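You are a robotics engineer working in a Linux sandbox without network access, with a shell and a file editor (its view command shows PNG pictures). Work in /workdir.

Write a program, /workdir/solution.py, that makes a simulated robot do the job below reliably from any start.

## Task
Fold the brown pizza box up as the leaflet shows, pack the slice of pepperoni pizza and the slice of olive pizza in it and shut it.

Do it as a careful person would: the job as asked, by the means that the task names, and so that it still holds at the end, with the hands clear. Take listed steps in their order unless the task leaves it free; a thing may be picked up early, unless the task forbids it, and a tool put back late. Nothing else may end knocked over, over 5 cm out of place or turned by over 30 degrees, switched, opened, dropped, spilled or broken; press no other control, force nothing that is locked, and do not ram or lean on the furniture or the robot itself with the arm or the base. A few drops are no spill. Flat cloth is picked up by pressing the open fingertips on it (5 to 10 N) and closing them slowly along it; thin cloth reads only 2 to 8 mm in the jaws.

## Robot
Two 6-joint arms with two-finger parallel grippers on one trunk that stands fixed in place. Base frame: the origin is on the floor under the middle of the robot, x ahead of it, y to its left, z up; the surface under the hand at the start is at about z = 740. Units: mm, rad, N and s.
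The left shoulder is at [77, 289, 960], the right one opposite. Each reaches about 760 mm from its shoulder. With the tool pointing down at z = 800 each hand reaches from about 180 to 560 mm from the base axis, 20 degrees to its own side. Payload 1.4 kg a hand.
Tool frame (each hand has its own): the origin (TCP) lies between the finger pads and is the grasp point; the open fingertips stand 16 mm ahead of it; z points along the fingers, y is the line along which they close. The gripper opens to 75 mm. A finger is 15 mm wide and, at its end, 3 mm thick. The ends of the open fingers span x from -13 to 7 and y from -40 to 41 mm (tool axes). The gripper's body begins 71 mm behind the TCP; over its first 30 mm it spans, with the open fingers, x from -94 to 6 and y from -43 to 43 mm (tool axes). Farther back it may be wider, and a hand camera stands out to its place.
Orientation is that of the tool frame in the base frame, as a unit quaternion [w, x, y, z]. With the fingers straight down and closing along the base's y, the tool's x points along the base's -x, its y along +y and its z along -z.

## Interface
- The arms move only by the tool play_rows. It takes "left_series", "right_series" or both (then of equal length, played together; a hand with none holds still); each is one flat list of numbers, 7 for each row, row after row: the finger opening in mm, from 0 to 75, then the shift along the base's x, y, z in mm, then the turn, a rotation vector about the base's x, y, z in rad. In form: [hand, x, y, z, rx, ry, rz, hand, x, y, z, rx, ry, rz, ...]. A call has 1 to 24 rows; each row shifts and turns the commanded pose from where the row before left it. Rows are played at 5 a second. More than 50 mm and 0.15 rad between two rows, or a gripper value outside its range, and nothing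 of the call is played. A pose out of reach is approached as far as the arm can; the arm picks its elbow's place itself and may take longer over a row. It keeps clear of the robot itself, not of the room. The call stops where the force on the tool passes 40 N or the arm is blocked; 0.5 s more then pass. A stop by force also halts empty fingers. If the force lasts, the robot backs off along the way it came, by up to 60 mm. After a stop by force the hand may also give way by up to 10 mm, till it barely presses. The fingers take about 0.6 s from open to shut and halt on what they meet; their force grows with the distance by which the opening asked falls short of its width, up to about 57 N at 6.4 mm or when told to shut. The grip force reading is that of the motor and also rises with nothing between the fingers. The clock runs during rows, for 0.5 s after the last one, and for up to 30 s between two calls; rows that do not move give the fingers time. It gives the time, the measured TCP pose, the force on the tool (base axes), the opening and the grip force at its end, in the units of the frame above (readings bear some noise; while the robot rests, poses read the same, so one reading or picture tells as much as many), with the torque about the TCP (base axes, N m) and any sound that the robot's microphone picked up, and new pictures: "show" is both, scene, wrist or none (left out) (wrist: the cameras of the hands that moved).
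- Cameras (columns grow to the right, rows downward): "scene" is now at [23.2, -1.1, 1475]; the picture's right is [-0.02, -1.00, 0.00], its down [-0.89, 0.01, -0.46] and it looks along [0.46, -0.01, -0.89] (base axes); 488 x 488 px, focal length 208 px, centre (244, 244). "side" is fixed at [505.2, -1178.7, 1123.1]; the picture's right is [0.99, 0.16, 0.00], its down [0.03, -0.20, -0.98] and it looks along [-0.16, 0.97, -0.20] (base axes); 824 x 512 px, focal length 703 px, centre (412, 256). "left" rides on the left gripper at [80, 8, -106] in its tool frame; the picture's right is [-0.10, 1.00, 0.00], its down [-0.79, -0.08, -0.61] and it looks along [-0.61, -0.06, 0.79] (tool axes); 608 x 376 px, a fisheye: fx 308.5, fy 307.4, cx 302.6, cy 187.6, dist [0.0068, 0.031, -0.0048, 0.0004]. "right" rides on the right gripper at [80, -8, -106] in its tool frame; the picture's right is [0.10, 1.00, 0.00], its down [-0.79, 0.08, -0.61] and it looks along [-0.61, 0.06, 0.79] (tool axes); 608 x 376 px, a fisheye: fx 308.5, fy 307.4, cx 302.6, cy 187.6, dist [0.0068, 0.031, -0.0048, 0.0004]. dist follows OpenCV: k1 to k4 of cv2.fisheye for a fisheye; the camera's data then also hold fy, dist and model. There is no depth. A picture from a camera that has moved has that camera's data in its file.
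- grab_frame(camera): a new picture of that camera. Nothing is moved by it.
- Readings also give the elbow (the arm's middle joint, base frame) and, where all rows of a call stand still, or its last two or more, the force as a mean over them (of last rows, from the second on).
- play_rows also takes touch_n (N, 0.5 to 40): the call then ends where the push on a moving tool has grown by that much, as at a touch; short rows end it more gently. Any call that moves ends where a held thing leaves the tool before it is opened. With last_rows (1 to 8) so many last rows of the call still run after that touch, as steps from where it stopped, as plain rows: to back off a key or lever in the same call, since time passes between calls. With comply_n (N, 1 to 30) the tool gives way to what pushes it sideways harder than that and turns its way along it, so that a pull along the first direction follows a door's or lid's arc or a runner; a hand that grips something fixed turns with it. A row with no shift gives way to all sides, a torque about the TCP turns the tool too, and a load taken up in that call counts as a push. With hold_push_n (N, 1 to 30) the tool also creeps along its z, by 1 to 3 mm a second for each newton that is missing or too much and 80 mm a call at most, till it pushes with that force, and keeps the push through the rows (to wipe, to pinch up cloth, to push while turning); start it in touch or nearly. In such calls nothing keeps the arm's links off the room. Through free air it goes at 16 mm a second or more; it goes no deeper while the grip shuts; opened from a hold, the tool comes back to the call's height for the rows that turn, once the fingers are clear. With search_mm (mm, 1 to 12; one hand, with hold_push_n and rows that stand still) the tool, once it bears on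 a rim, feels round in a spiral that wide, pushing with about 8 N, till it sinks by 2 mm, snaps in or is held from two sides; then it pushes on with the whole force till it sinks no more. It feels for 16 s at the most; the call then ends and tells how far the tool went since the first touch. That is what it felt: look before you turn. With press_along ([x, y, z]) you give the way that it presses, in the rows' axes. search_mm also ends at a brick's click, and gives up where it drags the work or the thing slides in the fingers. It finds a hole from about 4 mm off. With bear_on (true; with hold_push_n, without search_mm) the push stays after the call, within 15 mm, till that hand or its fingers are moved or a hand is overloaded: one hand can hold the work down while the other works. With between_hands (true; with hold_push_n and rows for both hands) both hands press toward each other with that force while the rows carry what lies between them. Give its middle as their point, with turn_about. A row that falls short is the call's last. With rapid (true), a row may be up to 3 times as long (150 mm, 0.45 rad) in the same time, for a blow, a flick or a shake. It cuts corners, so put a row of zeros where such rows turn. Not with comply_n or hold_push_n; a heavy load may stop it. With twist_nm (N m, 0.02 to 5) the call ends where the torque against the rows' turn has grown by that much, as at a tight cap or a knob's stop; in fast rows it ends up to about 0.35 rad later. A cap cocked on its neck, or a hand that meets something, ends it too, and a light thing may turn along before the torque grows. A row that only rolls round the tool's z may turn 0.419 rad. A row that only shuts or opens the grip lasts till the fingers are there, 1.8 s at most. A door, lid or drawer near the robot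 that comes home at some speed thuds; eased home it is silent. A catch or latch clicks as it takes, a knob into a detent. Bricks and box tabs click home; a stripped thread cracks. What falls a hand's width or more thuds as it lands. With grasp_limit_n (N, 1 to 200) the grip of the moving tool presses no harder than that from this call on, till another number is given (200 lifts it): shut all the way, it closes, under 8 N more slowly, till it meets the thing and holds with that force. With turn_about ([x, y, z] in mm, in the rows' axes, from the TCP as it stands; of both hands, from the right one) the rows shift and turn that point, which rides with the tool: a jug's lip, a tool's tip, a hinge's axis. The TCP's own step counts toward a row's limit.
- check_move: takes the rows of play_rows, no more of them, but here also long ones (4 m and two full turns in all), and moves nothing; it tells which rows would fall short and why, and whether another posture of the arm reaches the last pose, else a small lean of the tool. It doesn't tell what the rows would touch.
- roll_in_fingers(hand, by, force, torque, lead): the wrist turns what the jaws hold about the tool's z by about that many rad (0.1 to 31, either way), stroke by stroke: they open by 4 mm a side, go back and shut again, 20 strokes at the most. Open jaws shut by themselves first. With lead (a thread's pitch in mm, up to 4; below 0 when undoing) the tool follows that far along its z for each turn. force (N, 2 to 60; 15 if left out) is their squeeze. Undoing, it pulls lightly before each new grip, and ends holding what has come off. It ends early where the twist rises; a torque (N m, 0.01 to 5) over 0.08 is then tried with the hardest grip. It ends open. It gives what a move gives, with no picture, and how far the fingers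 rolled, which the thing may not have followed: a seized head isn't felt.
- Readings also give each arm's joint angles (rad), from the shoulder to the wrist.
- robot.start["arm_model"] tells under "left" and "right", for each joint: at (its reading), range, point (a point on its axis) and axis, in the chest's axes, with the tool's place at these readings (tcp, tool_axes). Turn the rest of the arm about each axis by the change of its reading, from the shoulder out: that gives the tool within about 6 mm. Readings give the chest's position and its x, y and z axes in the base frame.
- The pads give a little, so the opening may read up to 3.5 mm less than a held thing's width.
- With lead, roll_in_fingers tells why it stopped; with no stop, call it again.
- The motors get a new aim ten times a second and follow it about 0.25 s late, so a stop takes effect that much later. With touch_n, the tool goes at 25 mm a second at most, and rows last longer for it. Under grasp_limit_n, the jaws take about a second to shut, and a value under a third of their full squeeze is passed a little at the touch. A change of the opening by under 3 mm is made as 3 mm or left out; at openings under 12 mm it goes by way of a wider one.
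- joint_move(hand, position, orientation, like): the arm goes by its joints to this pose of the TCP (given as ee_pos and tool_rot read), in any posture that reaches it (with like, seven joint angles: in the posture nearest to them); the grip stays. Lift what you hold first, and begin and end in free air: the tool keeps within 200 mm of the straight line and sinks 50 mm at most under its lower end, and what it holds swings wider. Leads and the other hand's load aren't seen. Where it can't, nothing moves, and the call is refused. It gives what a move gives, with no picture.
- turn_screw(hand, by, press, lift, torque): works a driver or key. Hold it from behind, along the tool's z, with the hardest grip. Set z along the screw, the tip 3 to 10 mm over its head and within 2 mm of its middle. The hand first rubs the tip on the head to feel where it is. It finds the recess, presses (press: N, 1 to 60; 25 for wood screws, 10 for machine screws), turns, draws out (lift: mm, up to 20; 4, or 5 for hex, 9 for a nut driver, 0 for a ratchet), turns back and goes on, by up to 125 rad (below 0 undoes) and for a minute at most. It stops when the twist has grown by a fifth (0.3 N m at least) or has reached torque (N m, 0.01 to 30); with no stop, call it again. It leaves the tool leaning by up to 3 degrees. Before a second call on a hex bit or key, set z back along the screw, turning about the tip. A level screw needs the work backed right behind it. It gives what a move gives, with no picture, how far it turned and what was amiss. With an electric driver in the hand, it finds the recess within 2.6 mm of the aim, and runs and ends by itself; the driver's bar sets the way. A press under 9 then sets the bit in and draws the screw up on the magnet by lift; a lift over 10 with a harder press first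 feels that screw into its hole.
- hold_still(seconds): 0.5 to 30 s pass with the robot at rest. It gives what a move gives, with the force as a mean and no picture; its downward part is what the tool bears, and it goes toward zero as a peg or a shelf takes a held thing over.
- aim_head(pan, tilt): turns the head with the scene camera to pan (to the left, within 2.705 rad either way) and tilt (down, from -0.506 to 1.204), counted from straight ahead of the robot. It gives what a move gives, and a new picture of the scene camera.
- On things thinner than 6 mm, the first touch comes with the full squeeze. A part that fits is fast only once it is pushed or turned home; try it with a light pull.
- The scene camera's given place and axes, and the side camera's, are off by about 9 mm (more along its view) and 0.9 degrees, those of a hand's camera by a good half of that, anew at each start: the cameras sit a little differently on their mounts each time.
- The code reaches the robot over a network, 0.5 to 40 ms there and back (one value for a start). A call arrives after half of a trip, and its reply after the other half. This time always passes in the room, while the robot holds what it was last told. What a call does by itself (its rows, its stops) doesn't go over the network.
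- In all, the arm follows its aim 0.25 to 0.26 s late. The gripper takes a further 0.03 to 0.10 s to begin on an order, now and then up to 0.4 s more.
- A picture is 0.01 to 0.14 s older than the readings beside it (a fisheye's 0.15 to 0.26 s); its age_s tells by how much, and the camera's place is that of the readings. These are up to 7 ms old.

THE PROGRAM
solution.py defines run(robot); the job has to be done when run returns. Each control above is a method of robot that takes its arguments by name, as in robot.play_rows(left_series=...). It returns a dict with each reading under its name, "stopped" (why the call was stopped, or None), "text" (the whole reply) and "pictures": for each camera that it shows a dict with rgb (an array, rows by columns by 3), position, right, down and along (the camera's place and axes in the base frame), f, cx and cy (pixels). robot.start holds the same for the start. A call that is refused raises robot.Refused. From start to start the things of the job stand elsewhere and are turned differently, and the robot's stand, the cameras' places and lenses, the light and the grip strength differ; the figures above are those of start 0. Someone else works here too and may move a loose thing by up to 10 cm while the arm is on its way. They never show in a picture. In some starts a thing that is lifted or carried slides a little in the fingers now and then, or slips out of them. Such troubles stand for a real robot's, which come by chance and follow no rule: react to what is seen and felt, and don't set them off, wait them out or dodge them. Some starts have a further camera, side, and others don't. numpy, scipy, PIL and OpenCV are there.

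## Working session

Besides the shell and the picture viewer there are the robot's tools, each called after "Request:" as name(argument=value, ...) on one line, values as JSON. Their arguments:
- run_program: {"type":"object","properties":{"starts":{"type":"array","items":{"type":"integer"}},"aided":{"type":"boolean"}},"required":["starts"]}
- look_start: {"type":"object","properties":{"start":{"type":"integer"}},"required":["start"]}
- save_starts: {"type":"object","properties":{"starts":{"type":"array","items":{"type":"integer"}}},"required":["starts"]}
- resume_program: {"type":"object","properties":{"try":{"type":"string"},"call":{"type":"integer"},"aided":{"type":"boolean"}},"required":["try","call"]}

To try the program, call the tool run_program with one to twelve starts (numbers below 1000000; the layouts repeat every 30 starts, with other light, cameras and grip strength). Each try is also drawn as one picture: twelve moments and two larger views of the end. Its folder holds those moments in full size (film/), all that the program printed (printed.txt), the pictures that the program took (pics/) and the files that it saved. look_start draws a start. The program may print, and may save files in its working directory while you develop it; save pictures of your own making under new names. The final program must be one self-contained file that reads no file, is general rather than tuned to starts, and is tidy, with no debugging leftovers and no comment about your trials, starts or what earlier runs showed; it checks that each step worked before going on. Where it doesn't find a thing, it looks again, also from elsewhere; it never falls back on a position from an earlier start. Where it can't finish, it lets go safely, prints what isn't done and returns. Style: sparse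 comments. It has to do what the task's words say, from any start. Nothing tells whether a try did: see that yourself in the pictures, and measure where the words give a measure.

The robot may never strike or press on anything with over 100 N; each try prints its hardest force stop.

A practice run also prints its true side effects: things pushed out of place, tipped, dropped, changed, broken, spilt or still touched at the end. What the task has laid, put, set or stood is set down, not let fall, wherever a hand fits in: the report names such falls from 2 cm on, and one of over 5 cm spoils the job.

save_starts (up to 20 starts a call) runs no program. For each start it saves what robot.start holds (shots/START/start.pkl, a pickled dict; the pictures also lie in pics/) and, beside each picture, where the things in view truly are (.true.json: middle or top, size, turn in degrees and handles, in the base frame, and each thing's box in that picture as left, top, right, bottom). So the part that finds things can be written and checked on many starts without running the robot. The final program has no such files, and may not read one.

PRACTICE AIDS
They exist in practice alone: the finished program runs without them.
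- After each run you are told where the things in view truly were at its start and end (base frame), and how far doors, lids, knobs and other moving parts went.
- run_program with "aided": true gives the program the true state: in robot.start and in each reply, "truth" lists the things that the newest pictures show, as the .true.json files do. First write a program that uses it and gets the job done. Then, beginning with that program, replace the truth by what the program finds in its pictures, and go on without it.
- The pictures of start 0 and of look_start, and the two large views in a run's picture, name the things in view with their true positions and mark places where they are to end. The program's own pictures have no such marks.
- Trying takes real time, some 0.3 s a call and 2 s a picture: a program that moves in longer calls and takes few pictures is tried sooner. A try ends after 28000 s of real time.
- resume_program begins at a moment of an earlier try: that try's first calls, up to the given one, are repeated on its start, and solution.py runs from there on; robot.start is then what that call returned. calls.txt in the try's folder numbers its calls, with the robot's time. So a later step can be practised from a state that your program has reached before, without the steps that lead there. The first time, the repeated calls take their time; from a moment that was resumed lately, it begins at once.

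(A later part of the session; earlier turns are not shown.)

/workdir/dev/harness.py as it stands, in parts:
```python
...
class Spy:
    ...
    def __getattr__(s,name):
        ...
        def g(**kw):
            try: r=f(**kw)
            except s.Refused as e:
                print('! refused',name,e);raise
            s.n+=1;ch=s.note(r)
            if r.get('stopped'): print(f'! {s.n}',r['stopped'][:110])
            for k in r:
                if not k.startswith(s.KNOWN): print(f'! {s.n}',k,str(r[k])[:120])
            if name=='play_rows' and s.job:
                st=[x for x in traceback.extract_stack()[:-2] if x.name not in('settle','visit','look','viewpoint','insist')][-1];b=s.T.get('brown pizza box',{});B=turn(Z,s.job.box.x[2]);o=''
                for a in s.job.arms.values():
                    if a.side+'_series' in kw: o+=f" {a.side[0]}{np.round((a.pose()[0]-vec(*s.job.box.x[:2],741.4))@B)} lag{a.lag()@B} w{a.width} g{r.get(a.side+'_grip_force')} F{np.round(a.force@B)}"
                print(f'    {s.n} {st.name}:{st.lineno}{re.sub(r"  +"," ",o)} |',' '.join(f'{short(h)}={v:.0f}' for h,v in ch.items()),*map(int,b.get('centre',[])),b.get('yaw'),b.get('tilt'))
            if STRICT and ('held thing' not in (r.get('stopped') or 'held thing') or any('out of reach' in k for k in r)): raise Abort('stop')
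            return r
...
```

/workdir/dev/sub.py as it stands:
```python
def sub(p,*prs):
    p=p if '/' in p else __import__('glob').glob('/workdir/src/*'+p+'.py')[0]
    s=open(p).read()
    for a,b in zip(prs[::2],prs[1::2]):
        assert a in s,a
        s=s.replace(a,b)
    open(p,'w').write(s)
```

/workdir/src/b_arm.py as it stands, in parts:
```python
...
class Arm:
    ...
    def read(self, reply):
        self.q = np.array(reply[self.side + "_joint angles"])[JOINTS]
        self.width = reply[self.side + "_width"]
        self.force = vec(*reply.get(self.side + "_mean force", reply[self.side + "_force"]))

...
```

```bash
cd /workdir; grep -v '^    ' runs/061*/log.txt | cut -c1-170; echo; grep -v '^    ' runs/062*/log.txt | cut -c1-170 ; ls runs | tail -3
```

```text
runs/061_start22/log.txt:STEP 0 call 0 0s cpu0 find the things
runs/061_start22/log.txt:  offset [ 9.4 -3.4 -0.9]
runs/061_start22/log.txt:  box [340.  120.5   1.9] board [ 513.  -290.5   -4.8] leaflet [751.7 206.4 843.2] edge 213.0 [-1.   0.1  0. ]
runs/061_start22/log.txt:STEP 1 call 47 98s cpu11 raise the side walls
runs/061_start22/log.txt:  plan [340.  120.5   1.9] l:Creaserpit0.0,hea-90.0,cos0.0 0s
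runs/061_start22/log.txt:  L50 l ok e[-0.5  0.8  0.1] s+=0-0 
runs/061_start22/log.txt:  L57 l ok e[-3.5 -1.5 -0.2] s+=3-1 
runs/061_start22/log.txt:  L65 l ok e[-2.5 -1.  -0. ] s+=13-1 
runs/061_start22/log.txt:  L70 l ok e[-3.6 -1.1 -0.1] s+=28-3 
runs/061_start22/log.txt:  L77 l ok e[-3.1 -0.8 -0.2] s+=37-3 
runs/061_start22/log.txt:  L86 l ok e[-3.4 -0.8  0.1] s+=68-4 
runs/061_start22/log.txt:  plan [315.4 118.6   0.3] l:Creaserpit0.0,hea-90.0,cos0.0 0s
runs/061_start22/log.txt:  L94 l ok e[-3.  -0.8  0. ] s+=74-3 
runs/061_start22/log.txt:  L101 l ok e[-3.4 -1.6 -0.2] s+=76-4 
runs/061_start22/log.txt:  carry l ('side', 1) [315.7 117.5  -0.1] [387.7 121.6   4.3]
runs/061_start22/log.txt:  L104 l ok e[-3.  -1.7 -0.2] 
runs/061_start22/log.txt:  L116 l ok e[-1.6 -1.8 -0. ] s+=76+12 
runs/061_start22/log.txt:  plan [389.3 122.8   4.3] l:Creaserpit0.0,hea270.0,cos0.0 1s
runs/061_start22/log.txt:  L119 l ok e[-2.5 -1.5  0.1] s-=0-0 
runs/061_start22/log.txt:  L127 l ok e[-2.5 -1.4  0.1] s-=14+1 
runs/061_start22/log.txt:  L134 l ok e[-2.4 -1.7 -0.1] s-=26-0 
runs/061_start22/log.txt:  L140 l ok e[-1.6 -2.7  0.4] s-=63-3 
runs/061_start22/log.txt:  L146 l ok e[-1.9 -2.2  0.2] s-=70-2 
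runs/061_start22/log.txt:  L153 l ok e[-2.5 -2.   0.1] s-=73-2 
runs/061_start22/log.txt:  plan [389.9 122.5   4.6] l:Creaserpit0.0,hea270.0,cos0.0 0s
runs/061_start22/log.txt:  L161 l ok e[-2.5 -2.   0.2] s-=75-2 
runs/061_start22/log.txt:STEP 2 call 162 452s cpu16 make room for the front wall
runs/061_start22/log.txt:  plan [389.7 122.4   4.6] r:Rolleroff-22.0,fli0.0,pit15.0,cos0.0 l:SideHolderalo55.0,fli180.0,lea33.0,cos2.0 0s
runs/061_start22/log.txt:STEP 3 call 163 453s cpu16 fold a front ear in
runs/061_start22/log.txt:  carry l ('side', 1) [389.7 122.4   4.6] [369.7  79.   -1.5]
runs/061_start22/log.txt:  L166 l ok e[-2.2 -1.6  0.2] 
runs/061_start22/log.txt:  L176 l ok e[-3.8 -1.3 -0.2] s+=76+12 
runs/061_start22/log.txt:  plan [370.   79.6  -2.1] r:Sweeperhea300.0,twi0.0,lea[  0 -16],cos6.0 l:Pressercos4.0 3s
runs/061_start22/log.txt:  L181 r ok e[-2.5 -0.6  0.3] s+=76-1 fe+=0-0 
runs/061_start22/log.txt:  L191 r ok e[-0.9 -1.9  0.4] s+=68-1 fe+=88+1 
runs/061_start22/log.txt:STEP 4 call 192 507s cpu20 fold a front ear in
runs/061_start22/log.txt:  carry l ('side', 1) [372.8  79.1  -1.5] [359.   71.8  15.9]
runs/061_start22/log.txt:  L196 l ok e[-0.7 -1.4  0.2] 
runs/061_start22/log.txt:  L206 l ok e[-1.9 -1.8  0. ] s+=76+12 
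runs/061_start22/log.txt:  plan [359.4  70.6  15.5] r:Sweeperhea300.0,twi0.0,lea[0 0],cos3.0 l:Pressercos6.0 8s
runs/061_start22/log.txt:  L212 r ok e[-0.7 -2.2  0.2] s-=75-2 fe-=-1+1 
runs/061_start22/log.txt:  L221 r ok e[-0.4 -2.8  0.6] s-=70-2 fe-=88-3 
runs/061_start22/log.txt:STEP 5 call 222 574s cpu29 fold a back ear in
runs/061_start22/log.txt:  plan [361.   69.6  16. ] l:Sweeperhea60.0,twi0.0,lea[0 0],cos3.0 r:Pressercos5.0 0s
runs/061_start22/log.txt:  L227 l ok e[-1.9  0.3  0.6] s+=76-1 be+=0-0 
runs/061_start22/log.txt:  L235 l NO e[19.5 32.9 -2.1] s+=76-5 be+=-17+101 BAD
runs/061_start22/log.txt:  plan [339.2  37.8  18.9] l:Sweeperhea30.0,twi0.0,lea[0 0],cos3.0 r:Pressercos6.0 0s
runs/061_start22/log.txt:  L241 l ok e[-0.7  0.6  0.5] s+=76-0 be+=-17-0 
runs/061_start22/log.txt:  L249 l ok e[-1.8  1.   0.2] s+=70-2 be+=89-4 
runs/061_start22/log.txt:STEP 6 call 250 646s cpu31 fold a back ear in
runs/061_start22/log.txt:  carry l ('side', 1) [337.2  38.7  19.2] [385.5  43.2  -8.7]
runs/061_start22/log.txt:  L253 l ok e[-2.4  0.2  0.1] 
runs/061_start22/log.txt:  L260 l ok e[-2.7 -0.3  0.2] s+=76+12 
runs/061_start22/log.txt:  plan [385.7  44.8  -8.4] l:Sweeperhea60.0,twi0.0,lea[0 0],cos3.0 r:Pressercos5.0 5s
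runs/061_start22/log.txt:  L266 l ok e[-1.6 -0.1  0.3] s-=70-2 be-=-1+1 
runs/061_start22/log.txt:  L274 l ok e[-1.1  0.5  0.5] s-=70-2 be-=90-5 BAD
runs/061_start22/log.txt:STEP 7 call 275 705s cpu38 roll the front wall over
runs/061_start22/log.txt:  plan [387.3  45.6  -8.1] r:Rolleroff-22.0,fli0.0,pit5.0,cos2.0 l:SideHolderalo55.0,fli180.0,lea25.0,cos2.0 0s
runs/061_start22/log.txt:  L279 l ok e[-2.2 -0.7  0.4] 
runs/061_start22/log.txt:  L290 r ok e[ 0.6  2.7 -0.1] 
runs/061_start22/log.txt:  L308 l NO e[-6.4 -8.5  0.2] front=88+2 BAD
runs/061_start22/log.txt:  L314 l NO e[-2.4 -1.2  0.2] top=60-14 inner=12+4 s+=80-5 fe+=107-17 fe-=97-7 
runs/061_start22/log.txt:  L323 r ok e[-2.6  1.3  0.5] top=65-5 fe+=90+17 
runs/061_start22/log.txt:! 325 stopped in row 4 (right hand): the held thing left the tool; the commanded pose is now the measured one
runs/061_start22/log.txt:  L338 l NO e[-14.    5.    0.4] front=52+38 top=56+35 inner=46+44 s+=76+14 s-=75+16 fe-=84+6 BAD
runs/061_start22/log.txt:  plan [405.4  46.6  -8.3] r:Rolleroff0.0,fli0.0,pit22.0,cos3.0 l:SideHolderalo55.0,fli180.0,lea25.0,cos2.0 0s
runs/061_start22/log.txt:  L341 l ok e[-1.5  0.5  0.2] 
runs/061_start22/log.txt:  L354 r ok e[-0.6  0.7  0.3] s-=75+13 
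runs/061_start22/log.txt:  L372 l ok e[-1.6 -1.9  0.6] front=52+37 top=56-46 inner=46-39 fe-=84+6 BAD
runs/061_start22/log.txt:! FAILED <run_path>.Failed: the front wall stayed down ['achieve:1979', 'roll_front:1733']
runs/061_start22/log.txt:END 372 Abort('failed') ['achieve:1982', 'let_go:2085']
runs/061_start22/log.txt:FINAL s+=76 fe+=88 be+=89 s-=75 fe-=84 be-=90 front=52 top=56 inner=46 back=-0 lid=0 w-=0
runs/061_start29/log.txt:STEP 0 call 0 0s cpu0 find the things
runs/061_start29/log.txt:  offset [-7.1  7.6  1.1]
runs/061_start29/log.txt:  box [408.6 135.8  35.3] board [ 430.5 -216.    76.4] leaflet [758.2 198.7 843.2] edge 151.0 [-1.  0.  0.]
runs/061_start29/log.txt:STEP 1 call 50 108s cpu11 raise the side walls
runs/061_start29/log.txt:  plan [408.6 135.8  35.3] l:Creaserpit0.0,hea-90.0,cos0.0 0s
runs/061_start29/log.txt:  L53 l ok e[-0.4  0.5  0.2] s+=0+0 
runs/061_start29/log.txt:  L61 l ok e[-0.2 -0.4 -0.4] s+=12+2 
runs/061_start29/log.txt:  L69 l ok e[ 0.8  0.4 -0.2] s+=24-8 BAD
runs/061_start29/log.txt:  L77 l NO e[14.4  9.3 -0.2] s+=33+33 BAD
runs/061_start29/log.txt:  L86 l NO e[19.3 11.4  0.2] s+=41+36 BAD
runs/061_start29/log.txt:END 90 ValueError('cannot convert float NaN to integer') ['achieve:1979', 'raise_side:1992', 'crease:1621', 'stroke:1657', 'put:1630', 'move:936'
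runs/061_start29/log.txt:FINAL s+=41 front=0 top=-0 inner=-0 back=0 lid=-0 fe+=-0 be+=0 w+=0 s-=0 fe-=0 be-=0

060_start22
061_start22
061_start29grep: runs/062*/log.txt: No such file or directory
```

```bash
cd /workdir && awk '$1>=51 && $1<=86 && /^    /' runs/061_start22/log.txt | cut -c5-170; echo; awk '$1>=54 && $1<=86 && /^    /' runs/061_start29/log.txt | cut -c5-170; ls exp old/src1
```

```text
51 stroke:1636 l[59. -3. 64.] lag[ 44.4 3. -53. ] w74.9 g0.0 F[-2. 1. 0.] |  331 124 741 3.0 0
52 stroke:1636 l[102. 7. 4.] lag[ 1.6 -4.4 5.2] w74.9 g0.0 F[-0. -1. 1.] |  331 124 741 3.0 0
53 stroke:1636 l[105. 3. 7.] lag[ 0.2 -1.4 2.1] w74.9 g0.1 F[ 1. -1. -1.] |  331 124 741 3.0 0
54 stroke:1644 l[103. 1. 9.] lag[-1. -1.2 -9.3] w74.9 g14.4 F[ 0. -1. -1.] |  331 124 741 3.0 0
55 stroke:1658 l[103. -3. -0.] lag[-3.3 3.3 17. ] w55.9 g0.0 F[ 2. -1. 16.] | s+=3 331 124 741 3.0 0
56 crease:1616 l[93. 1. 12.] lag[-27.8 -0.8 61.3] w50.9 g0.0 F[ 3. 0. 19.] |  331 123 741 3.0 0
58 stroke:1636 l[68. 1. 77.] lag[ 35. -1.5 -65.8] w74.9 g0.0 F[ 2. -1. -0.] |  331 123 741 3.0 0
59 stroke:1636 l[106. 3. 15.] lag[-2. -0.7 -4.3] w74.9 g0.1 F[-1. 0. 1.] |  331 123 741 3.0 0
60 stroke:1636 l[104. 2. 10.] lag[ 1. -0.5 1.2] w74.9 g0.1 F[ 0. -0. 0.] |  331 123 741 3.0 0
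61 stroke:1636 l[105. 1. 12.] lag[-0.4 0.7 -1.5] w74.9 g0.1 F[-1. 0. 0.] |  331 123 741 3.0 0
62 stroke:1644 l[101. 2. 7.] lag[ 0.6 -2.5 -7.5] w74.9 g7.9 F[-1. 1. -1.] | s+=5 331 123 741 3.0 0
63 stroke:1658 l[105. 1. -0.] lag[-4.6 -0.8 16.9] w58.1 g0.1 F[ 3. -1. 16.] | s+=31 329 123 741 2.0 0
64 crease:1616 l[96. 5. 12.] lag[-31. -4.6 61.5] w49.9 g0.1 F[ 5. -0. 14.] | s+=13 326 123 742 2.0 0
66 stroke:1636 l[68. -1. 74.] lag[ 34.4 0.6 -60.5] w74.9 g0.0 F[ 2. -1. -1.] |  326 123 742 2.0 0
67 stroke:1644 l[102. 2. 13.] lag[ -1.2 -2.2 -12.1] w74.9 g10.2 F[-0. 0. 1.] |  325 123 741 2.0 0
68 stroke:1658 l[96. 0. -0.] lag[-6.3 -0.3 18.8] w70.8 g2.7 F[ 3. 0. 16.] | s+=61 325 123 741 2.0 0
69 crease:1616 l[87. 4. 14.] lag[-21.8 -4.3 59.7] w55.4 g0.0 F[ 5. 2. 18.] | s+=28 323 123 742 2.0 0
71 stroke:1636 l[68. -2. 74.] lag[ 31. 2. -59.8] w74.9 g0.0 F[ 1. -1. -0.] |  323 123 742 2.0 0
72 stroke:1636 l[97. 1. 14.] lag[ 2.1 -1.3 0. ] w74.9 g0.0 F[-0. 0. 1.] |  323 123 742 2.0 0
73 stroke:1644 l[100. 1. 12.] lag[ -2.5 -0.8 -10.7] w74.9 g5.1 F[-2. 1. 1.] | s+=30 323 123 741 2.0 0
74 stroke:1658 l[94. -2. 0.] lag[-7.6 2. 16.4] w66.7 g0.4 F[ 2. -0. 15.] | s+=79 322 123 741 2.0 0
75 stroke:1668 l[84. 1. 13.] lag[-14. -1.2 -6.9] w46.8 g13.3 F[ 4. -0. 17.] | s+=67 310 123 741 1.0 0
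76 crease:1616 l[84. 2. 10.] lag[-19.2 -1.7 63.6] w38.9 g0.2 F[ 7. 2. 23.] | s+=37 309 123 742 1.0 0
78 stroke:1636 l[80. -3. 75.] lag[ 14.7 3.5 -61.4] w74.4 g0.1 F[ 2. -1. -1.] |  309 123 742 1.0 0
79 stroke:1636 l[96. -1. 16.] lag[ 0.4 0.2 -1.7] w74.4 g0.1 F[ 0. -1. 0.] |  309 123 742 1.0 0
80 stroke:1636 l[96. -1. 13.] lag[ 0.8 -0.1 1.4] w74.4 g0.0 F[-1. 1. 1.] |  309 123 742 1.0 0
81 stroke:1636 l[92. 1. 11.] lag[ 2.9 -0.9 1.7] w74.4 g0.0 F[-1. 2. -0.] |  309 123 742 1.0 0
82 stroke:1648 l[97. -2. 15.] lag[ -4.9 1.6 -13.6] w74.4 g0.4 F[ 0. -1. -1.] |  309 123 741 1.0 0
83 stroke:1658 l[90. -1. 0.] lag[-12.8 0.8 13.8] w71.3 g0.0 F[ 0. -0. 20.] | s+=101 310 123 741 1.0 0
84 stroke:1668 l[71. 2. 11.] lag[-5.4 -2.4 -3.5] w40.3 g3.1 F[ 3. -0. 21.] | s+=134 310 123 741 1.0 0
85 crease:1616 l[61. 5. 1.] lag[ 3.8 -5.4 72.3] w18.7 g0.1 F[ 2. 1. 25.] | s+=68 309 123 742 1.0 0

54 stroke:1636 l[60. 3. 69.] lag[ 43. -3.3 -58.2] w75.0 g0.1 F[-1. 2. 0.] |  416 128 741 34.0 0
55 stroke:1636 l[105. 6. 7.] lag[-0.1 -4.2 3.4] w75.0 g0.0 F[-0. -1. 0.] |  416 128 741 34.0 0
56 stroke:1636 l[105. 3. 8.] lag[ 1.6 -2.2 3.3] w75.0 g0.0 F[ 2. -2. -1.] |  416 128 741 34.0 0
57 stroke:1636 l[105. 2. 10.] lag[ 1.1 -1. 0.5] w75.0 g0.0 F[-1. 2. -0.] |  416 128 741 34.0 0
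58 stroke:1644 l[106. -0. 15.] lag[ -4.4 0.2 -15.5] w75.0 g8.0 F[-0. 2. 1.] |  416 128 741 34.0 0
59 stroke:1658 l[104. 1. -2.] lag[-5.7 -1. 19.5] w60.5 g0.1 F[ 3. -2. 16.] | s+=12 415 127 741 34.0 0
60 crease:1616 l[94. 3. 12.] lag[-28.3 -3.3 61.3] w51.0 g0.1 F[ 4. -1. 18.] |  414 126 742 34.0 0
62 stroke:1636 l[65. 1. 70.] lag[ 37.3 -1.4 -56.5] w74.5 g0.0 F[ 1. -2. -0.] |  414 126 742 34.0 0
63 stroke:1636 l[102. 0. 16.] lag[ 0. -0.4 -2.1] w74.5 g0.1 F[0. 1. 0.] |  414 126 742 34.0 0
64 stroke:1636 l[102. 0. 9.] lag[ 0.9 -1.5 4.9] w74.5 g0.1 F[ 1. -1. 0.] |  414 126 742 34.0 0
65 stroke:1636 l[104. -3. 19.] lag[-2.5 2.9 -5.4] w74.5 g0.1 F[-1. 2. -0.] |  414 126 742 34.0 0
66 stroke:1644 l[104. 2. 13.] lag[ -3.3 -2.2 -12.1] w74.5 g7.3 F[ 1. -1. 1.] |  413 126 741 34.0 0
67 stroke:1658 l[98. 2. -1.] lag[-8. -1.8 18.7] w69.4 g1.0 F[ 4. -3. 16.] | s+=56 410 124 741 34.0 0
68 crease:1616 l[86. 5. 11.] lag[-21. -4.7 62.2] w54.3 g0.0 F[ 4. -1. 18.] | s+=24 409 124 742 34.0 0
70 stroke:1636 l[64. -2. 72.] lag[ 35.1 2. -58.3] w74.5 g0.1 F[ 1. -2. 0.] |  409 124 742 34.0 0
71 stroke:1636 l[100. 1. 17.] lag[-0.4 -0.9 -3.2] w74.5 g0.1 F[-0. -0. 1.] |  409 124 742 34.0 0
72 stroke:1636 l[101. -1. 14.] lag[-1.5 0.6 -0.2] w74.5 g0.1 F[ 1. -0. -0.] |  409 124 742 34.0 0
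73 stroke:1644 l[101. 3. 13.] lag[ -2.7 -2.5 -11.7] w74.5 g6.0 F[0. 1. 0.] | s+=26 408 123 741 34.0 0
74 stroke:1658 l[94. 2. -3.] lag[-5.6 -1.6 18.9] w66.1 g0.1 F[ 3. -2. 15.] | s+=71 406 122 741 34.0 0
75 stroke:1668 l[83. 4. 10.] lag[-12.1 -3.5 -4.1] w49.0 g15.9 F[ 4. -2. 18.] | s+=60 397 117 741 33.0 0
76 crease:1616 l[81. 2. 7.] lag[-15.8 -2. 66.5] w41.2 g0.0 F[ 6. -1. 25.] | s+=33 396 116 742 33.0 0
78 stroke:1636 l[77. -3. 74.] lag[ 18.9 2.8 -60.1] w74.2 g0.1 F[ 1. -2. -0.] |  395 116 742 33.0 0
79 stroke:1636 l[92. -2. 12.] lag[ 4.7 -0. 1.6] w74.2 g0.1 F[0. 1. 0.] |  395 116 742 33.0 0
80 stroke:1636 l[95. 2. 11.] lag[ 1.6 -3.7 2.6] w74.2 g0.0 F[-2. 1. -0.] |  395 116 742 33.0 0
81 stroke:1636 l[96. 1. 12.] lag[ 0.5 -2.6 2.1] w74.2 g0.0 F[-1. 2. 0.] |  395 116 742 33.0 0
82 stroke:1648 l[99. 0. 14.] lag[ -5.4 -0.5 -12.8] w74.2 g0.1 F[-2. 2. 1.] |  395 116 741 33.0 0
83 stroke:1658 l[92. 2. -1.] lag[-14.2 -2. 16.2] w71.1 g0.0 F[ 1. -2. 20.] | s+=77 387 112 741 32.0 0
84 stroke:1668 l[78. 3. 10.] lag[-11.8 -2.6 -2.7] w42.0 g10.2 F[ 5. -2. 17.] |  380 108 741 32.0 0
85 crease:1616 l[75. 3. 6.] lag[-10. -2.8 67.7] w34.2 g0.0 F[ 7. -1. 23.] | s+=41 378 107 742 31.0 0
exp:
e1.py
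e10.py
e11.py
e12.py
e13.py
e14.py
e15.py
e16.py
e17.py
e18.py
e19.py
e2.py
e20.py
e21.py
e22.py
e23.py
e24.py
e25.py
e26.py
e27.py
e28.py
e29.py
e3.py
e30.py
e31.py
e32.py
e33.py
e34.py
e35.py
e36.py
e37.py
e38.py
e39.py
e4.py
e5.py
e6.py
e7.py
e8.py
e9.py
f1.py
f2.py
f3.py
f4.py
f5.py
f6.py
f7.py
p1.py
qc.py

old/src1:
a_geo.py
b_arm.py
c_track.py
d_rig.py
```

```bash
cd /workdir && cat exp/f4.py; grep -l "def crease\|def raise_panel\|def stroke" exp/*.py; head -c 3500 runs/023_start22/log.txt
```

```text
def crease(rig,arm,H,L,top,along=0,N=23,flip=None,amax=44,flex=0,pitch=0,tries=6):
    for k in range(tries):
        sync(rig,'stroke',(arm.side,));th=ang(rig,H)
        if th is None: th=rig.box.angle(H)
        if th>.62*(top-flex-16)-7: break
        P=Pin(rig,arm,H,along,flip);P.pitch=pitch;c,sn=np.cos(rad(th)),np.sin(rad(th))
        a=min(70-L*c,amax);l0=5.5 if th<3 else 1;l=0;t0=th
        if k==0: goto(rig,arm,*P.pose(l0,75,a,62)[:2],75,805)
        else: P.put(l0,75,a,62)
        P.put(l0,75,a,16,step=10);rig.settle(arm)
        P.put(l0,75,a,7,step=6);P.put(l0,75,a,5 if th<3 else 3,N=N*.8,share=0,rows=3)
        if 30<=th<45:
            w=a+L*c;P.put(0,w,a,N=N,rows=3)
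        if th<45:
            w=a+L*c
            for i,wc in enumerate(np.arange(72,w-17,-3) if th<30 else []): P.put(l0*max(.4,1-i/11),max(wc,w-2),a-min(i+1,2),wc=wc,N=N*.8,share=0);arm.wait(1 if wc<w+4 else 0)
            rig.play(grasp_limit_n=9);P.st('light')
            w=arm.width;a=np.clip(w+1-L*c,a-10,a+5) if th<30 else a;h=L*sn
            P.put(0,w,a,wc=w-9,N=N,inw=2);arm.wait(3)
            for t in rad(np.arange(th+3,140,3)):
                x,z=a+L*np.cos(t),L*np.sin(t);d=np.hypot(x,z);l=deg(np.arctan2(z,x)-np.arcsin(min(1,h/d)));w=np.sqrt(d*d-h*h)
                P.put(-l,w-1,a,wc=w-8,N=N,M=min(270,l*15),inw=3)
                if l>31: break
            rig.play(grasp_limit_n=16 if th<20 else 11);P.st(('stuck',round(deg(t)),round(w)));t0=deg(t)
        if t0-l>36:
            for t in rad(np.r_[np.arange(t0+8,top,8),top]):
                r=min(.62*L,a*np.sin(rad(33))/np.sin(max(t,1.6)-rad(33)));x,z=a+r*np.cos(t)+2*np.sin(t),r*np.sin(t)-2*np.cos(t)-1.4
                l=min(33,l+8,deg(np.arctan2(z,x)) if deg(t)>115 else 33)
                w=max(np.hypot(x,z)-2 if deg(t)>115 else 0,(a+L*np.cos(t))*np.cos(rad(l))+L*np.sin(t)*np.sin(rad(l)))
                P.put(-l,min(w,75),a,N=N,M=np.interp(deg(t),[100,160],[250,-60]),inw=3)
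            arm.wait(2);rig.play(grasp_limit_n=14);P.st(('swept',round(deg(t)),round(w)));truth(rig,'',(arm.side,))
            P.put(-25,a+5,a,N=15,M=100,rows=3);P.put(-12,72,a,N=12,rows=3)
        p,A=arm.pose(arm.q_plan);arm.line(opening=75,rows=3);arm.line(push=(0,0,0),rows=2);arm.line(p-A[:,2]*15+Z*10);P.put(0,75,a,66,step=15);rig.play()
exp/f1.py
exp/f3.py
exp/f4.py
T 116 184s stroke: box [367.0, 122.0, 742.0] -3.0 t0 flap? s+=82 fe+=-9 be+=-9 w+?
   light pin [-10.3   5.2] out [51.   3.9] lean 1.2 w 58.8 g 10.4 F [ -6.  -24.5] ang 0.8 [366.0, 122.0, 741.0] -3.0 0
   rolled pin [-11.1   4.7] out [45.5 23.5] lean -18.4 w 57.1 g 14.0 F [ -4.2 -26.4] ang 26.0 [366.0, 122.0, 741.0] -3.0 0
T 124 199s stroke: box [366.0, 122.0, 742.0] -3.0 t0 flap? s+=82 fe+=-9 be+=-9 w+? s-=7
   touch pin [-17.2   5. ] out [50.7  8. ] lean -2.6 w 65.5 g 20.0 F [ -3.2 -27.9] ang 8.7 [366.0, 122.0, 741.0] -3.0 0
   ('stuck', 52, 61) pin [-20.4   3.5] out [28.8 35.1] lean -32.7 w 55.9 g 0.1 F [ -2.6 -25.7] ang 7.3 [366.0, 122.0, 741.0] -3.0 0
T 132 211s stroke: box [366.0, 122.0, 742.0] -3.0 t0 flap? s+=82 fe+=-9 be+=-9 w+? s-=7
   touch pin [-19.1   4.9] out [50.8  7.6] lean -2.2 w 67.4 g 10.9 F [ -3.4 -28.2] ang 9.6 [366.0, 122.0, 741.0] -3.0 0
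   ('stuck', 52, 62) pin [-20.9   3.6] out [31.4 35.7] lean -31.6 w 58.8 g 3.4 F [ -3.2 -26.5] ang 47.3 [367.0, 122.0, 741.0] -3.0 0
T 140 222s stroke: box [368.0, 122.0, 742.0] -3.0 t0 flap? s+=82 fe+=-9 be+=-9 w+? s-=19
   touch pin [-20.4   5. ] out [49.2  8.3] lean -2.8 w 67.2 g 19.2 F [ -2.3 -26.4] ang 19.4 [367.0, 122.0, 741.0] -3.0 0
   ('stuck', 69, 58) pin [-21.    3.5] out [26.4 35.5] lean -34.0 w 54.7 g 6.0 F [ -3.4 -26.7] ang 64.3 [368.0, 122.0, 741.0] -2.0 0
T 148 234s stroke: box [368.0, 122.0, 742.0] -2.0 t0 flap? s+=82 fe+=-9 be+=-9 w+? s-=29
   touch pin [-26.2   4.9] out [44.4  7.9] lean -2.4 w 68.2 g 11.1 F [ -2.4 -26.8] ang 33.4 [368.0, 121.0, 741.0] -2.0 0
   ('stuck', 84, 52) pin [-29.2   3.4] out [11.9 28.9] lean -31.8 w 45.8 g 0.0 F [ -2.6 -25.3] ang 92.3 [368.0, 121.0, 741.0] -2.0 0
   ('swept', 124, 28) pin [-29.5   2.8] out [-5.1 18.4] lean -32.6 w 26.4 g 0.2 F [ -3.5 -26. ] ang 116.5 [368.0, 121.0, 741.0] -2.0 0
T 157 249s stroke: box [372.0, 121.0, 742.0] -2.0 t0 flap? s+=82 fe+=-9 be+=-9 w+? s-=59
   ('swept', 150, 23) pin [-38.5   2.5] out [-17.5  16.6] lean -34.0 w 22.8 g 5.7 F [ -2.4 -25. ] ang 139.3 [372.0, 121.0, 741.0] -2.0 0
T 164 261s stroke: box [372.0, 121.0, 742.0] -2.0 t0 flap? s+=82 fe+=-9 be+=-9 w+? s-=73
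   ('swept', 150, 23) pin [-39.8   2.3] out [-18.4  16.7] lean -33.9 w 23.3 g 6.0 F [ -2.8 -25.4] ang 140.3 [372.0, 121.0, 741.0] -2.0 0
T 171 273s stroke: box [372.0, 121.0, 742.0] -2.0 t0 flap? s+=82 fe+=-9 be+=-9 w+? s-=77 fe-=1 be-=1
T 173 273s end: box [372.0, 121.0, 742.0] -2.0 t0 flap? s+=82 fe+=-9 be+=-9 w+? s-=77 fe-=1 be-=1
SAVED sides call 174
```

```bash
cd /workdir && python3 - <<'E'
import sys;sys.path.insert(0,'dev')
from sub import sub
sub('dev/harness.py',"                for a in s.job.arms.values():\n","                for a in s.job.arms.values():\n                    a.read(r)\n")
E
cat > dev/lg.sh <<'E'
#!/bin/bash
# lg.sh run-glob from to
awk -v a=$2 -v b=$3 '{n=$1; if($1=="!")n=$2; if($1 ~ /^L[0-9]/)n=substr($1,2); if(n+0>=a && n+0<=b) print}' /workdir/runs/$1/log.txt | sed 's/^ *//; s/\. / /g; s/\.\]/]/g; s/\[ /[/g' | cut -c1-${4:-170}
E
chmod +x dev/lg.sh; dev/lg.sh 061_start22 223 234; echo; dev/lg.sh 061_start22 291 337; cat exp/e31.py | head -40
```

```text
223 fold_ear:1680 r[-67 -87 133] lag[6.2 -87.3 -69.4] w74.9 g38.9 F[-0 -0 -1] |  352 76 742 16.0 0
224 fold_ear:1684 r[-60 -174 61] lag[0.2 -1.2 -58.7] w0.0 g39.1 F[1 2 0] |  352 76 742 16.0 0
225 fold_ear:1687 l[1 436 232] lag[120.4 -301.3 -136.9] w0.0 g0.0 F[-0 1 -2] |  352 76 742 16.0 0
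226 fold_ear:1688 l[118 134 95] lag[2.8 0.7 0.3] w74.9 g0.0 F[-3 2 0] |  352 76 742 16.0 0
L227 l ok e[-1.9  0.3  0.6] s+=76-1 be+=0-0 
228 fold_ear:1692 l[120 129 94] lag[-9.5 2.6 -85.4] w74.9 g0.2 F[-2 1 -0] | s+=71 be+=-13 352 76 742 16.0 0
229 fold_ear:1692 l[107 133 8] lag[4.1 -1.1 0.6] w21.1 g4.4 F[-2 1 1] | front=-2 s+=80 be+=-32 351 76 742 17.0 0
230 fold_ear:1696 l[112 131 7] lag[-35.8 -86.5 8.7] w3.1 g13.8 F[-1 -0 2] | front=0 s+=92 be+=-16 353 44 742 14.0 0
231 fold_ear:1700 l[98 91 14] lag[-49.9 12.6 85.6] w6.5 g9.1 F[6 9 0] | front=-2 top=7 inner=9 back=-15 lid=-5 be+=-31 319 38 783 24.0 14
232 park:951 r[-73 -200 2] lag[-199.6 -306.3 228 ] w0.0 g39.1 F[-2 -0 29] | front=3 back=-6 s+=86 be+=-36 319 42 784 22.0 17
233 inspect:1521 l[48 103 103] lag[19.6 -13.2 27.6] w2.9 g0.0 F[-0 -0 -1] | front=-0 back=-0 lid=0 s+=76 be+=-17 be-=-1 330 41 742 20.0 0
234 inspect:1521 l[70 88 132] lag[-2.4 1.4 -1 ] w74.9 g0.1 F[-1 1 -0] |  330 41 742 20.0 0

291 roll_front:1716 l[-90 50 6] lag[3.3 1.5 22.2] w2.4 g28.0 F[-1 0 0] | s-=83 378 47 754 -8.0 6
292 roll_front:1716 l[-87 49 28] lag[0.2 2.6 -0.4] w2.4 g28.6 F[1 -0 -2] |  379 49 754 -8.0 7
293 roll_front:1716 l[-86 51 30] lag[-1.1 0.5 -1.7] w2.4 g28.3 F[-0 -1 -1] |  381 49 754 -8.0 7
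294 roll_front:1716 l[-84 52 29] lag[-3 -0.5 -1.2] w2.4 g28.4 F[2 0 -1] |  381 49 753 -8.0 6
295 roll_front:1717 r[-5 -119 105] lag[-18.6 -92.4 -50.7] w74.9 g0.0 F[-1 -2 1] |  381 49 753 -8.0 6
296 roll_front:1720 r[-25 -216 54] lag[3.4 13 -46.6] w0.0 g0.1 F[1 -0 -0] |  381 49 753 -8.0 6
297 roll_front:1720 r[-25 -205 5] lag[2.8 1.7 1.9] w0.0 g0.1 F[0 -1 1] |  381 49 753 -8.0 6
298 roll_front:1720 r[-21 -204 6] lag[-1.2 1 0.6] w0.0 g0.0 F[-0 0 -1] |  381 49 753 -8.0 6
299 roll_front:1720 r[-19 -203 9] lag[-1.8 0.2 -1.2] w0.0 g0.0 F[0 -0 -1] |  381 49 753 -8.0 6
300 roll_front:1720 r[-21 -204 7] lag[-1.8 4.4 -3.1] w0.0 g0.1 F[-1 0 1] |  381 49 753 -8.0 6
301 roll_front:1720 r[-24 -200 5] lag[0.8 0.6 -0.2] w0.0 g0.1 F[-1 -0 1] |  381 49 753 -8.0 6
302 roll_front:1720 r[-19 -199 5] lag[-3.8 -0.5 -0.9] w0.0 g0.0 F[0 -1 0] |  381 49 753 -8.0 6
303 roll_front:1720 r[-24 -200 3] lag[1.7 0.9 1.4] w0.0 g0.1 F[0 -1 0] |  381 49 753 -8.0 6
304 roll_front:1722 r[-27 -201 2] lag[4.6 13.7 3.4] w0.0 g0.0 F[-1 -1 1] |  382 53 752 -7.0 6
305 roll_front:1727 l[-85 54 28] lag[-2.2 -1.7 -24.2] w2.4 g28.5 F[1 2 -1] r[-23 -191 3] lag[0.9 104 83.6] w0.0 g0.1 F[-1 -2 0] | front=83 top=8 inner=7 s-=90 377 57 741 
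306 roll_front:1727 r[-25 -89 91] lag[2.6 2.7 -4.5] w0.0 g0.0 F[-1 -4 1] | front=87 377 57 741 -6.0 0
307 roll_front:1731 l[-94 59 3] lag[7.3 -6.9 0.6] w2.4 g28.6 F[-1 4 28] |  377 57 741 -6.0 0
L308 l NO e[-6.4 -8.5  0.2] front=88+2 BAD
309 roll_front:1738 l[-93 55 3] lag[7.1 -7.1 0.6] w2.4 g28.6 F[-2 3 28] r[-27 -90 89] lag[5.4 11.8 -33.4] w0.0 g0.1 F[-1 -2 1] | front=91 top=48 inner=13 fe+=103 fe-=108 
310 roll_front:1741 l[-91 53 5] lag[5.9 -4.9 -1 ] w2.4 g28.4 F[-0 6 28] r[-23 -82 52] lag[1.3 6.9 2.2] w48.5 g1.2 F[-1 -4 5] | top=55 s+=79 fe+=106 377 57 741 -6.0 0
311 roll_front:1743 l[-90 53 5] lag[5.1 22.2 57.4] w2.4 g0.1 F[-1 2 22] | top=58 fe-=103 378 57 741 -6.0 0
312 pinch:1597 l[-82 72 63] lag[175.2 -17.1 10.2] w35.0 g0.0 F[-1 0 -0] | fe-=99 378 57 741 -6.0 0
313 pinch:1598 l[93 56 69] lag[-0 -0.9 4.1] w45.1 g0.0 F[-2 -1 -1] | s-=87 fe-=97 378 57 741 -6.0 0
L314 l NO e[-2.4 -1.2  0.2] top=60-14 inner=12+4 s+=80-5 fe+=107-17 fe-=97-7 
315 pinch:1601 l[93 60 68] lag[-2.3 -2.7 -3 ] w45.1 g0.0 F[-3 0 0] | top=60 s-=85 378 57 741 -6.0 0
316 pinch:1603 l[90 58 64] lag[-1.5 -3.1 -55.9] w45.1 g0.1 F[3 -1 -0] |  378 57 741 -6.0 0
317 pinch:1603 l[87 55 5] lag[0.9 -0.2 1.5] w45.1 g0.0 F[0 1 0] |  378 57 741 -6.0 0
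318 pinch:1603 l[88 54 5] lag[0.2 0.9 1.8] w45.1 g0.0 F[2 -0 -1] |  377 56 741 -6.0 0
319 pinch:1603 l[85 55 6] lag[2.9 0.2 1.2] w45.1 g0.0 F[1 0 -0] |  377 56 741 -6.0 0
320 pinch:1606 l[87 54 7] lag[-0.4 0.5 0.9] w45.1 g10.7 F[2 0 -0] | top=64 inner=11 s+=90 fe+=90 378 56 742 -7.0 0
321 pinch:1608 l[87 54 9] lag[-0.7 1.3 -0.8] w2.6 g28.8 F[2 0 -0] |  378 56 742 -7.0 0
322 roll_front:1749 l[88 54 10] lag[-1.2 1.5 -6 ] w2.4 g29.0 F[2 0 0] r[-21 -79 45] lag[0.4 5.6 9.1] w45.6 g0.9 F[0 -0 5] |  378 56 741 -7.0 0
L323 r ok e[-2.6  1.3  0.5] top=65-5 fe+=90+17 
324 roll_front:1753 r[-19 -81 46] lag[-2.6 -0.3 -36 ] w45.6 g1.9 F[-0 0 4] | top=89 inner=24 fe+=96 s-=90 fe-=96 379 57 741 -7.0 0
! 325 stopped in row 4 (right hand): the held thing left the tool; the commanded pose is now the measured one
325 roll_front:1753 r[-22 -69 28] lag[0.5 -12.8 -18.2] w46.3 g2.7 F[-1 -7 8] | top=98 inner=26 fe+=93 fe-=93 379 57 741 -7.0 0
326 roll_front:1753 r[-23 -71 25] lag[0.7 -10 -14.7] w40.3 g4.3 F[-0 -2 4] | inner=58 379 57 741 -7.0 0
327 roll_front:1757 r[-25 -78 15] lag[3 -3.9 -6.2] w23.3 g44.0 F[-1 -5 7] | front=90 top=83 inner=81 fe+=90 fe-=90 379 58 741 -7.0 0
328 roll_front:1761 r[-25 -82 15] lag[2.4 -0.3 -6.4] w18.0 g20.7 F[-0 -3 5] |  379 58 741 -7.0 0
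329 roll_front:1761 r[-24 -83 15] lag[2 0.8 -6.4] w18.0 g11.3 F[0 -2 7] |  379 58 741 -7.0 0
330 roll_front:1761 r[-24 -83 15] lag[2 0.8 -6.4] w18.2 g6.1 F[-1 -1 7] |  379 58 741 -7.0 0
331 roll_front:1761 r[-24 -83 15] lag[1.7 1.1 -6.3] w18.5 g6.2 F[-1 -1 5] |  379 58 741 -7.0 0
332 roll_front:1761 r[-24 -83 15] lag[1.7 1.1 -6.3] w18.5 g4.7 F[-1 -1 7] |  379 58 741 -7.0 0
333 roll_front:1763 r[-22 -84 15] lag[-5.3 0.4 55.7] w18.5 g0.1 F[-0 -0 6] | front=52 top=56 inner=46 s-=76 fe-=84 379 57 742 -7.0 0
334 park:951 r[-28 -85 69] lag[-47.4 -473.1 160.7] w34.8 g0.0 F[-0 0 -1] |  379 57 742 -7.0 0
335 roll_front:1766 l[87 51 8] lag[-0.9 29.8 54.8] w2.4 g0.1 F[1 0 0] | s+=76 396 50 742 -7.0 0
336 inspect:1521 l[148 75 133] lag[-147 -113.6 -2.8] w35.5 g0.1 F[0 -0 -1] |  396 50 742 -7.0 0
337 inspect:1521 l[59 -57 199] lag[-58.3 18.2 -69.5] w74.9 g0.1 F[-1 -1 -1] |  396 50 742 -7.0 0
def run(robot):
    rig=load(robot,'046_start22/far',Rig);L,R=rig.left,rig.right;x=-20;pitch=15
    o,B=sync(rig,'',('right',));W=lambda p:o+B@(p+X*x)
    def putB(t,i,rho,l,F,gapA=0,w=None,sq=0,rows=2):
        p,n=tipat(90.5,t,i,rho);c=vec(0,np.cos(rad(l)),np.sin(rad(l)));p=p-c*2.5*(n@c>0)
        if w is None: w=max((p[1]+92.9+gapA)/c[1],8.4)
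        f=n*F if np.isscalar(F) else vec(*F)
        R.line(W(p-c*w/2),B@attitude(0,(0,-l))@turn(Y,-rad(pitch)),w-sq,push=np.r_[B@f,B@cross(c*w/2,f*Z)],rows=rows)
    L.line(push=B@vec(0,-3,-20),rows=2)
    for b in range(70,161,10):
        t=min(b-13,97);putB(t,b-t,np.interp(b,[60,100],[32,39]),np.interp(b,[60,100,160],[38,30,-5]),(0,np.interp(b,[100,160],[6,3]),-4));R.wait(1);rig.play(grasp_limit_n=25);fst(rig,R,b)
    save(rig,'jam')
    for sq,l in((4,-3),(8,0),(12,2),(20,2)):
        putB(97,65,39,l,(0,1,-1),sq=sq);R.wait(3);rig.play(grasp_limit_n=50);fst(rig,R,sq);print(rig.robot.last['right_grip_force'])
    truth(rig,'',('right','left'));save(rig,'sq')
    R.line(opening=35,push=(0,0,0),rows=4);R.wait(2);rig.play();fst(rig,R,'open');lift(rig,R,830);rig.play();unpinch(rig,L);truth(rig,'',('right','left'));save(rig,'latched')
```

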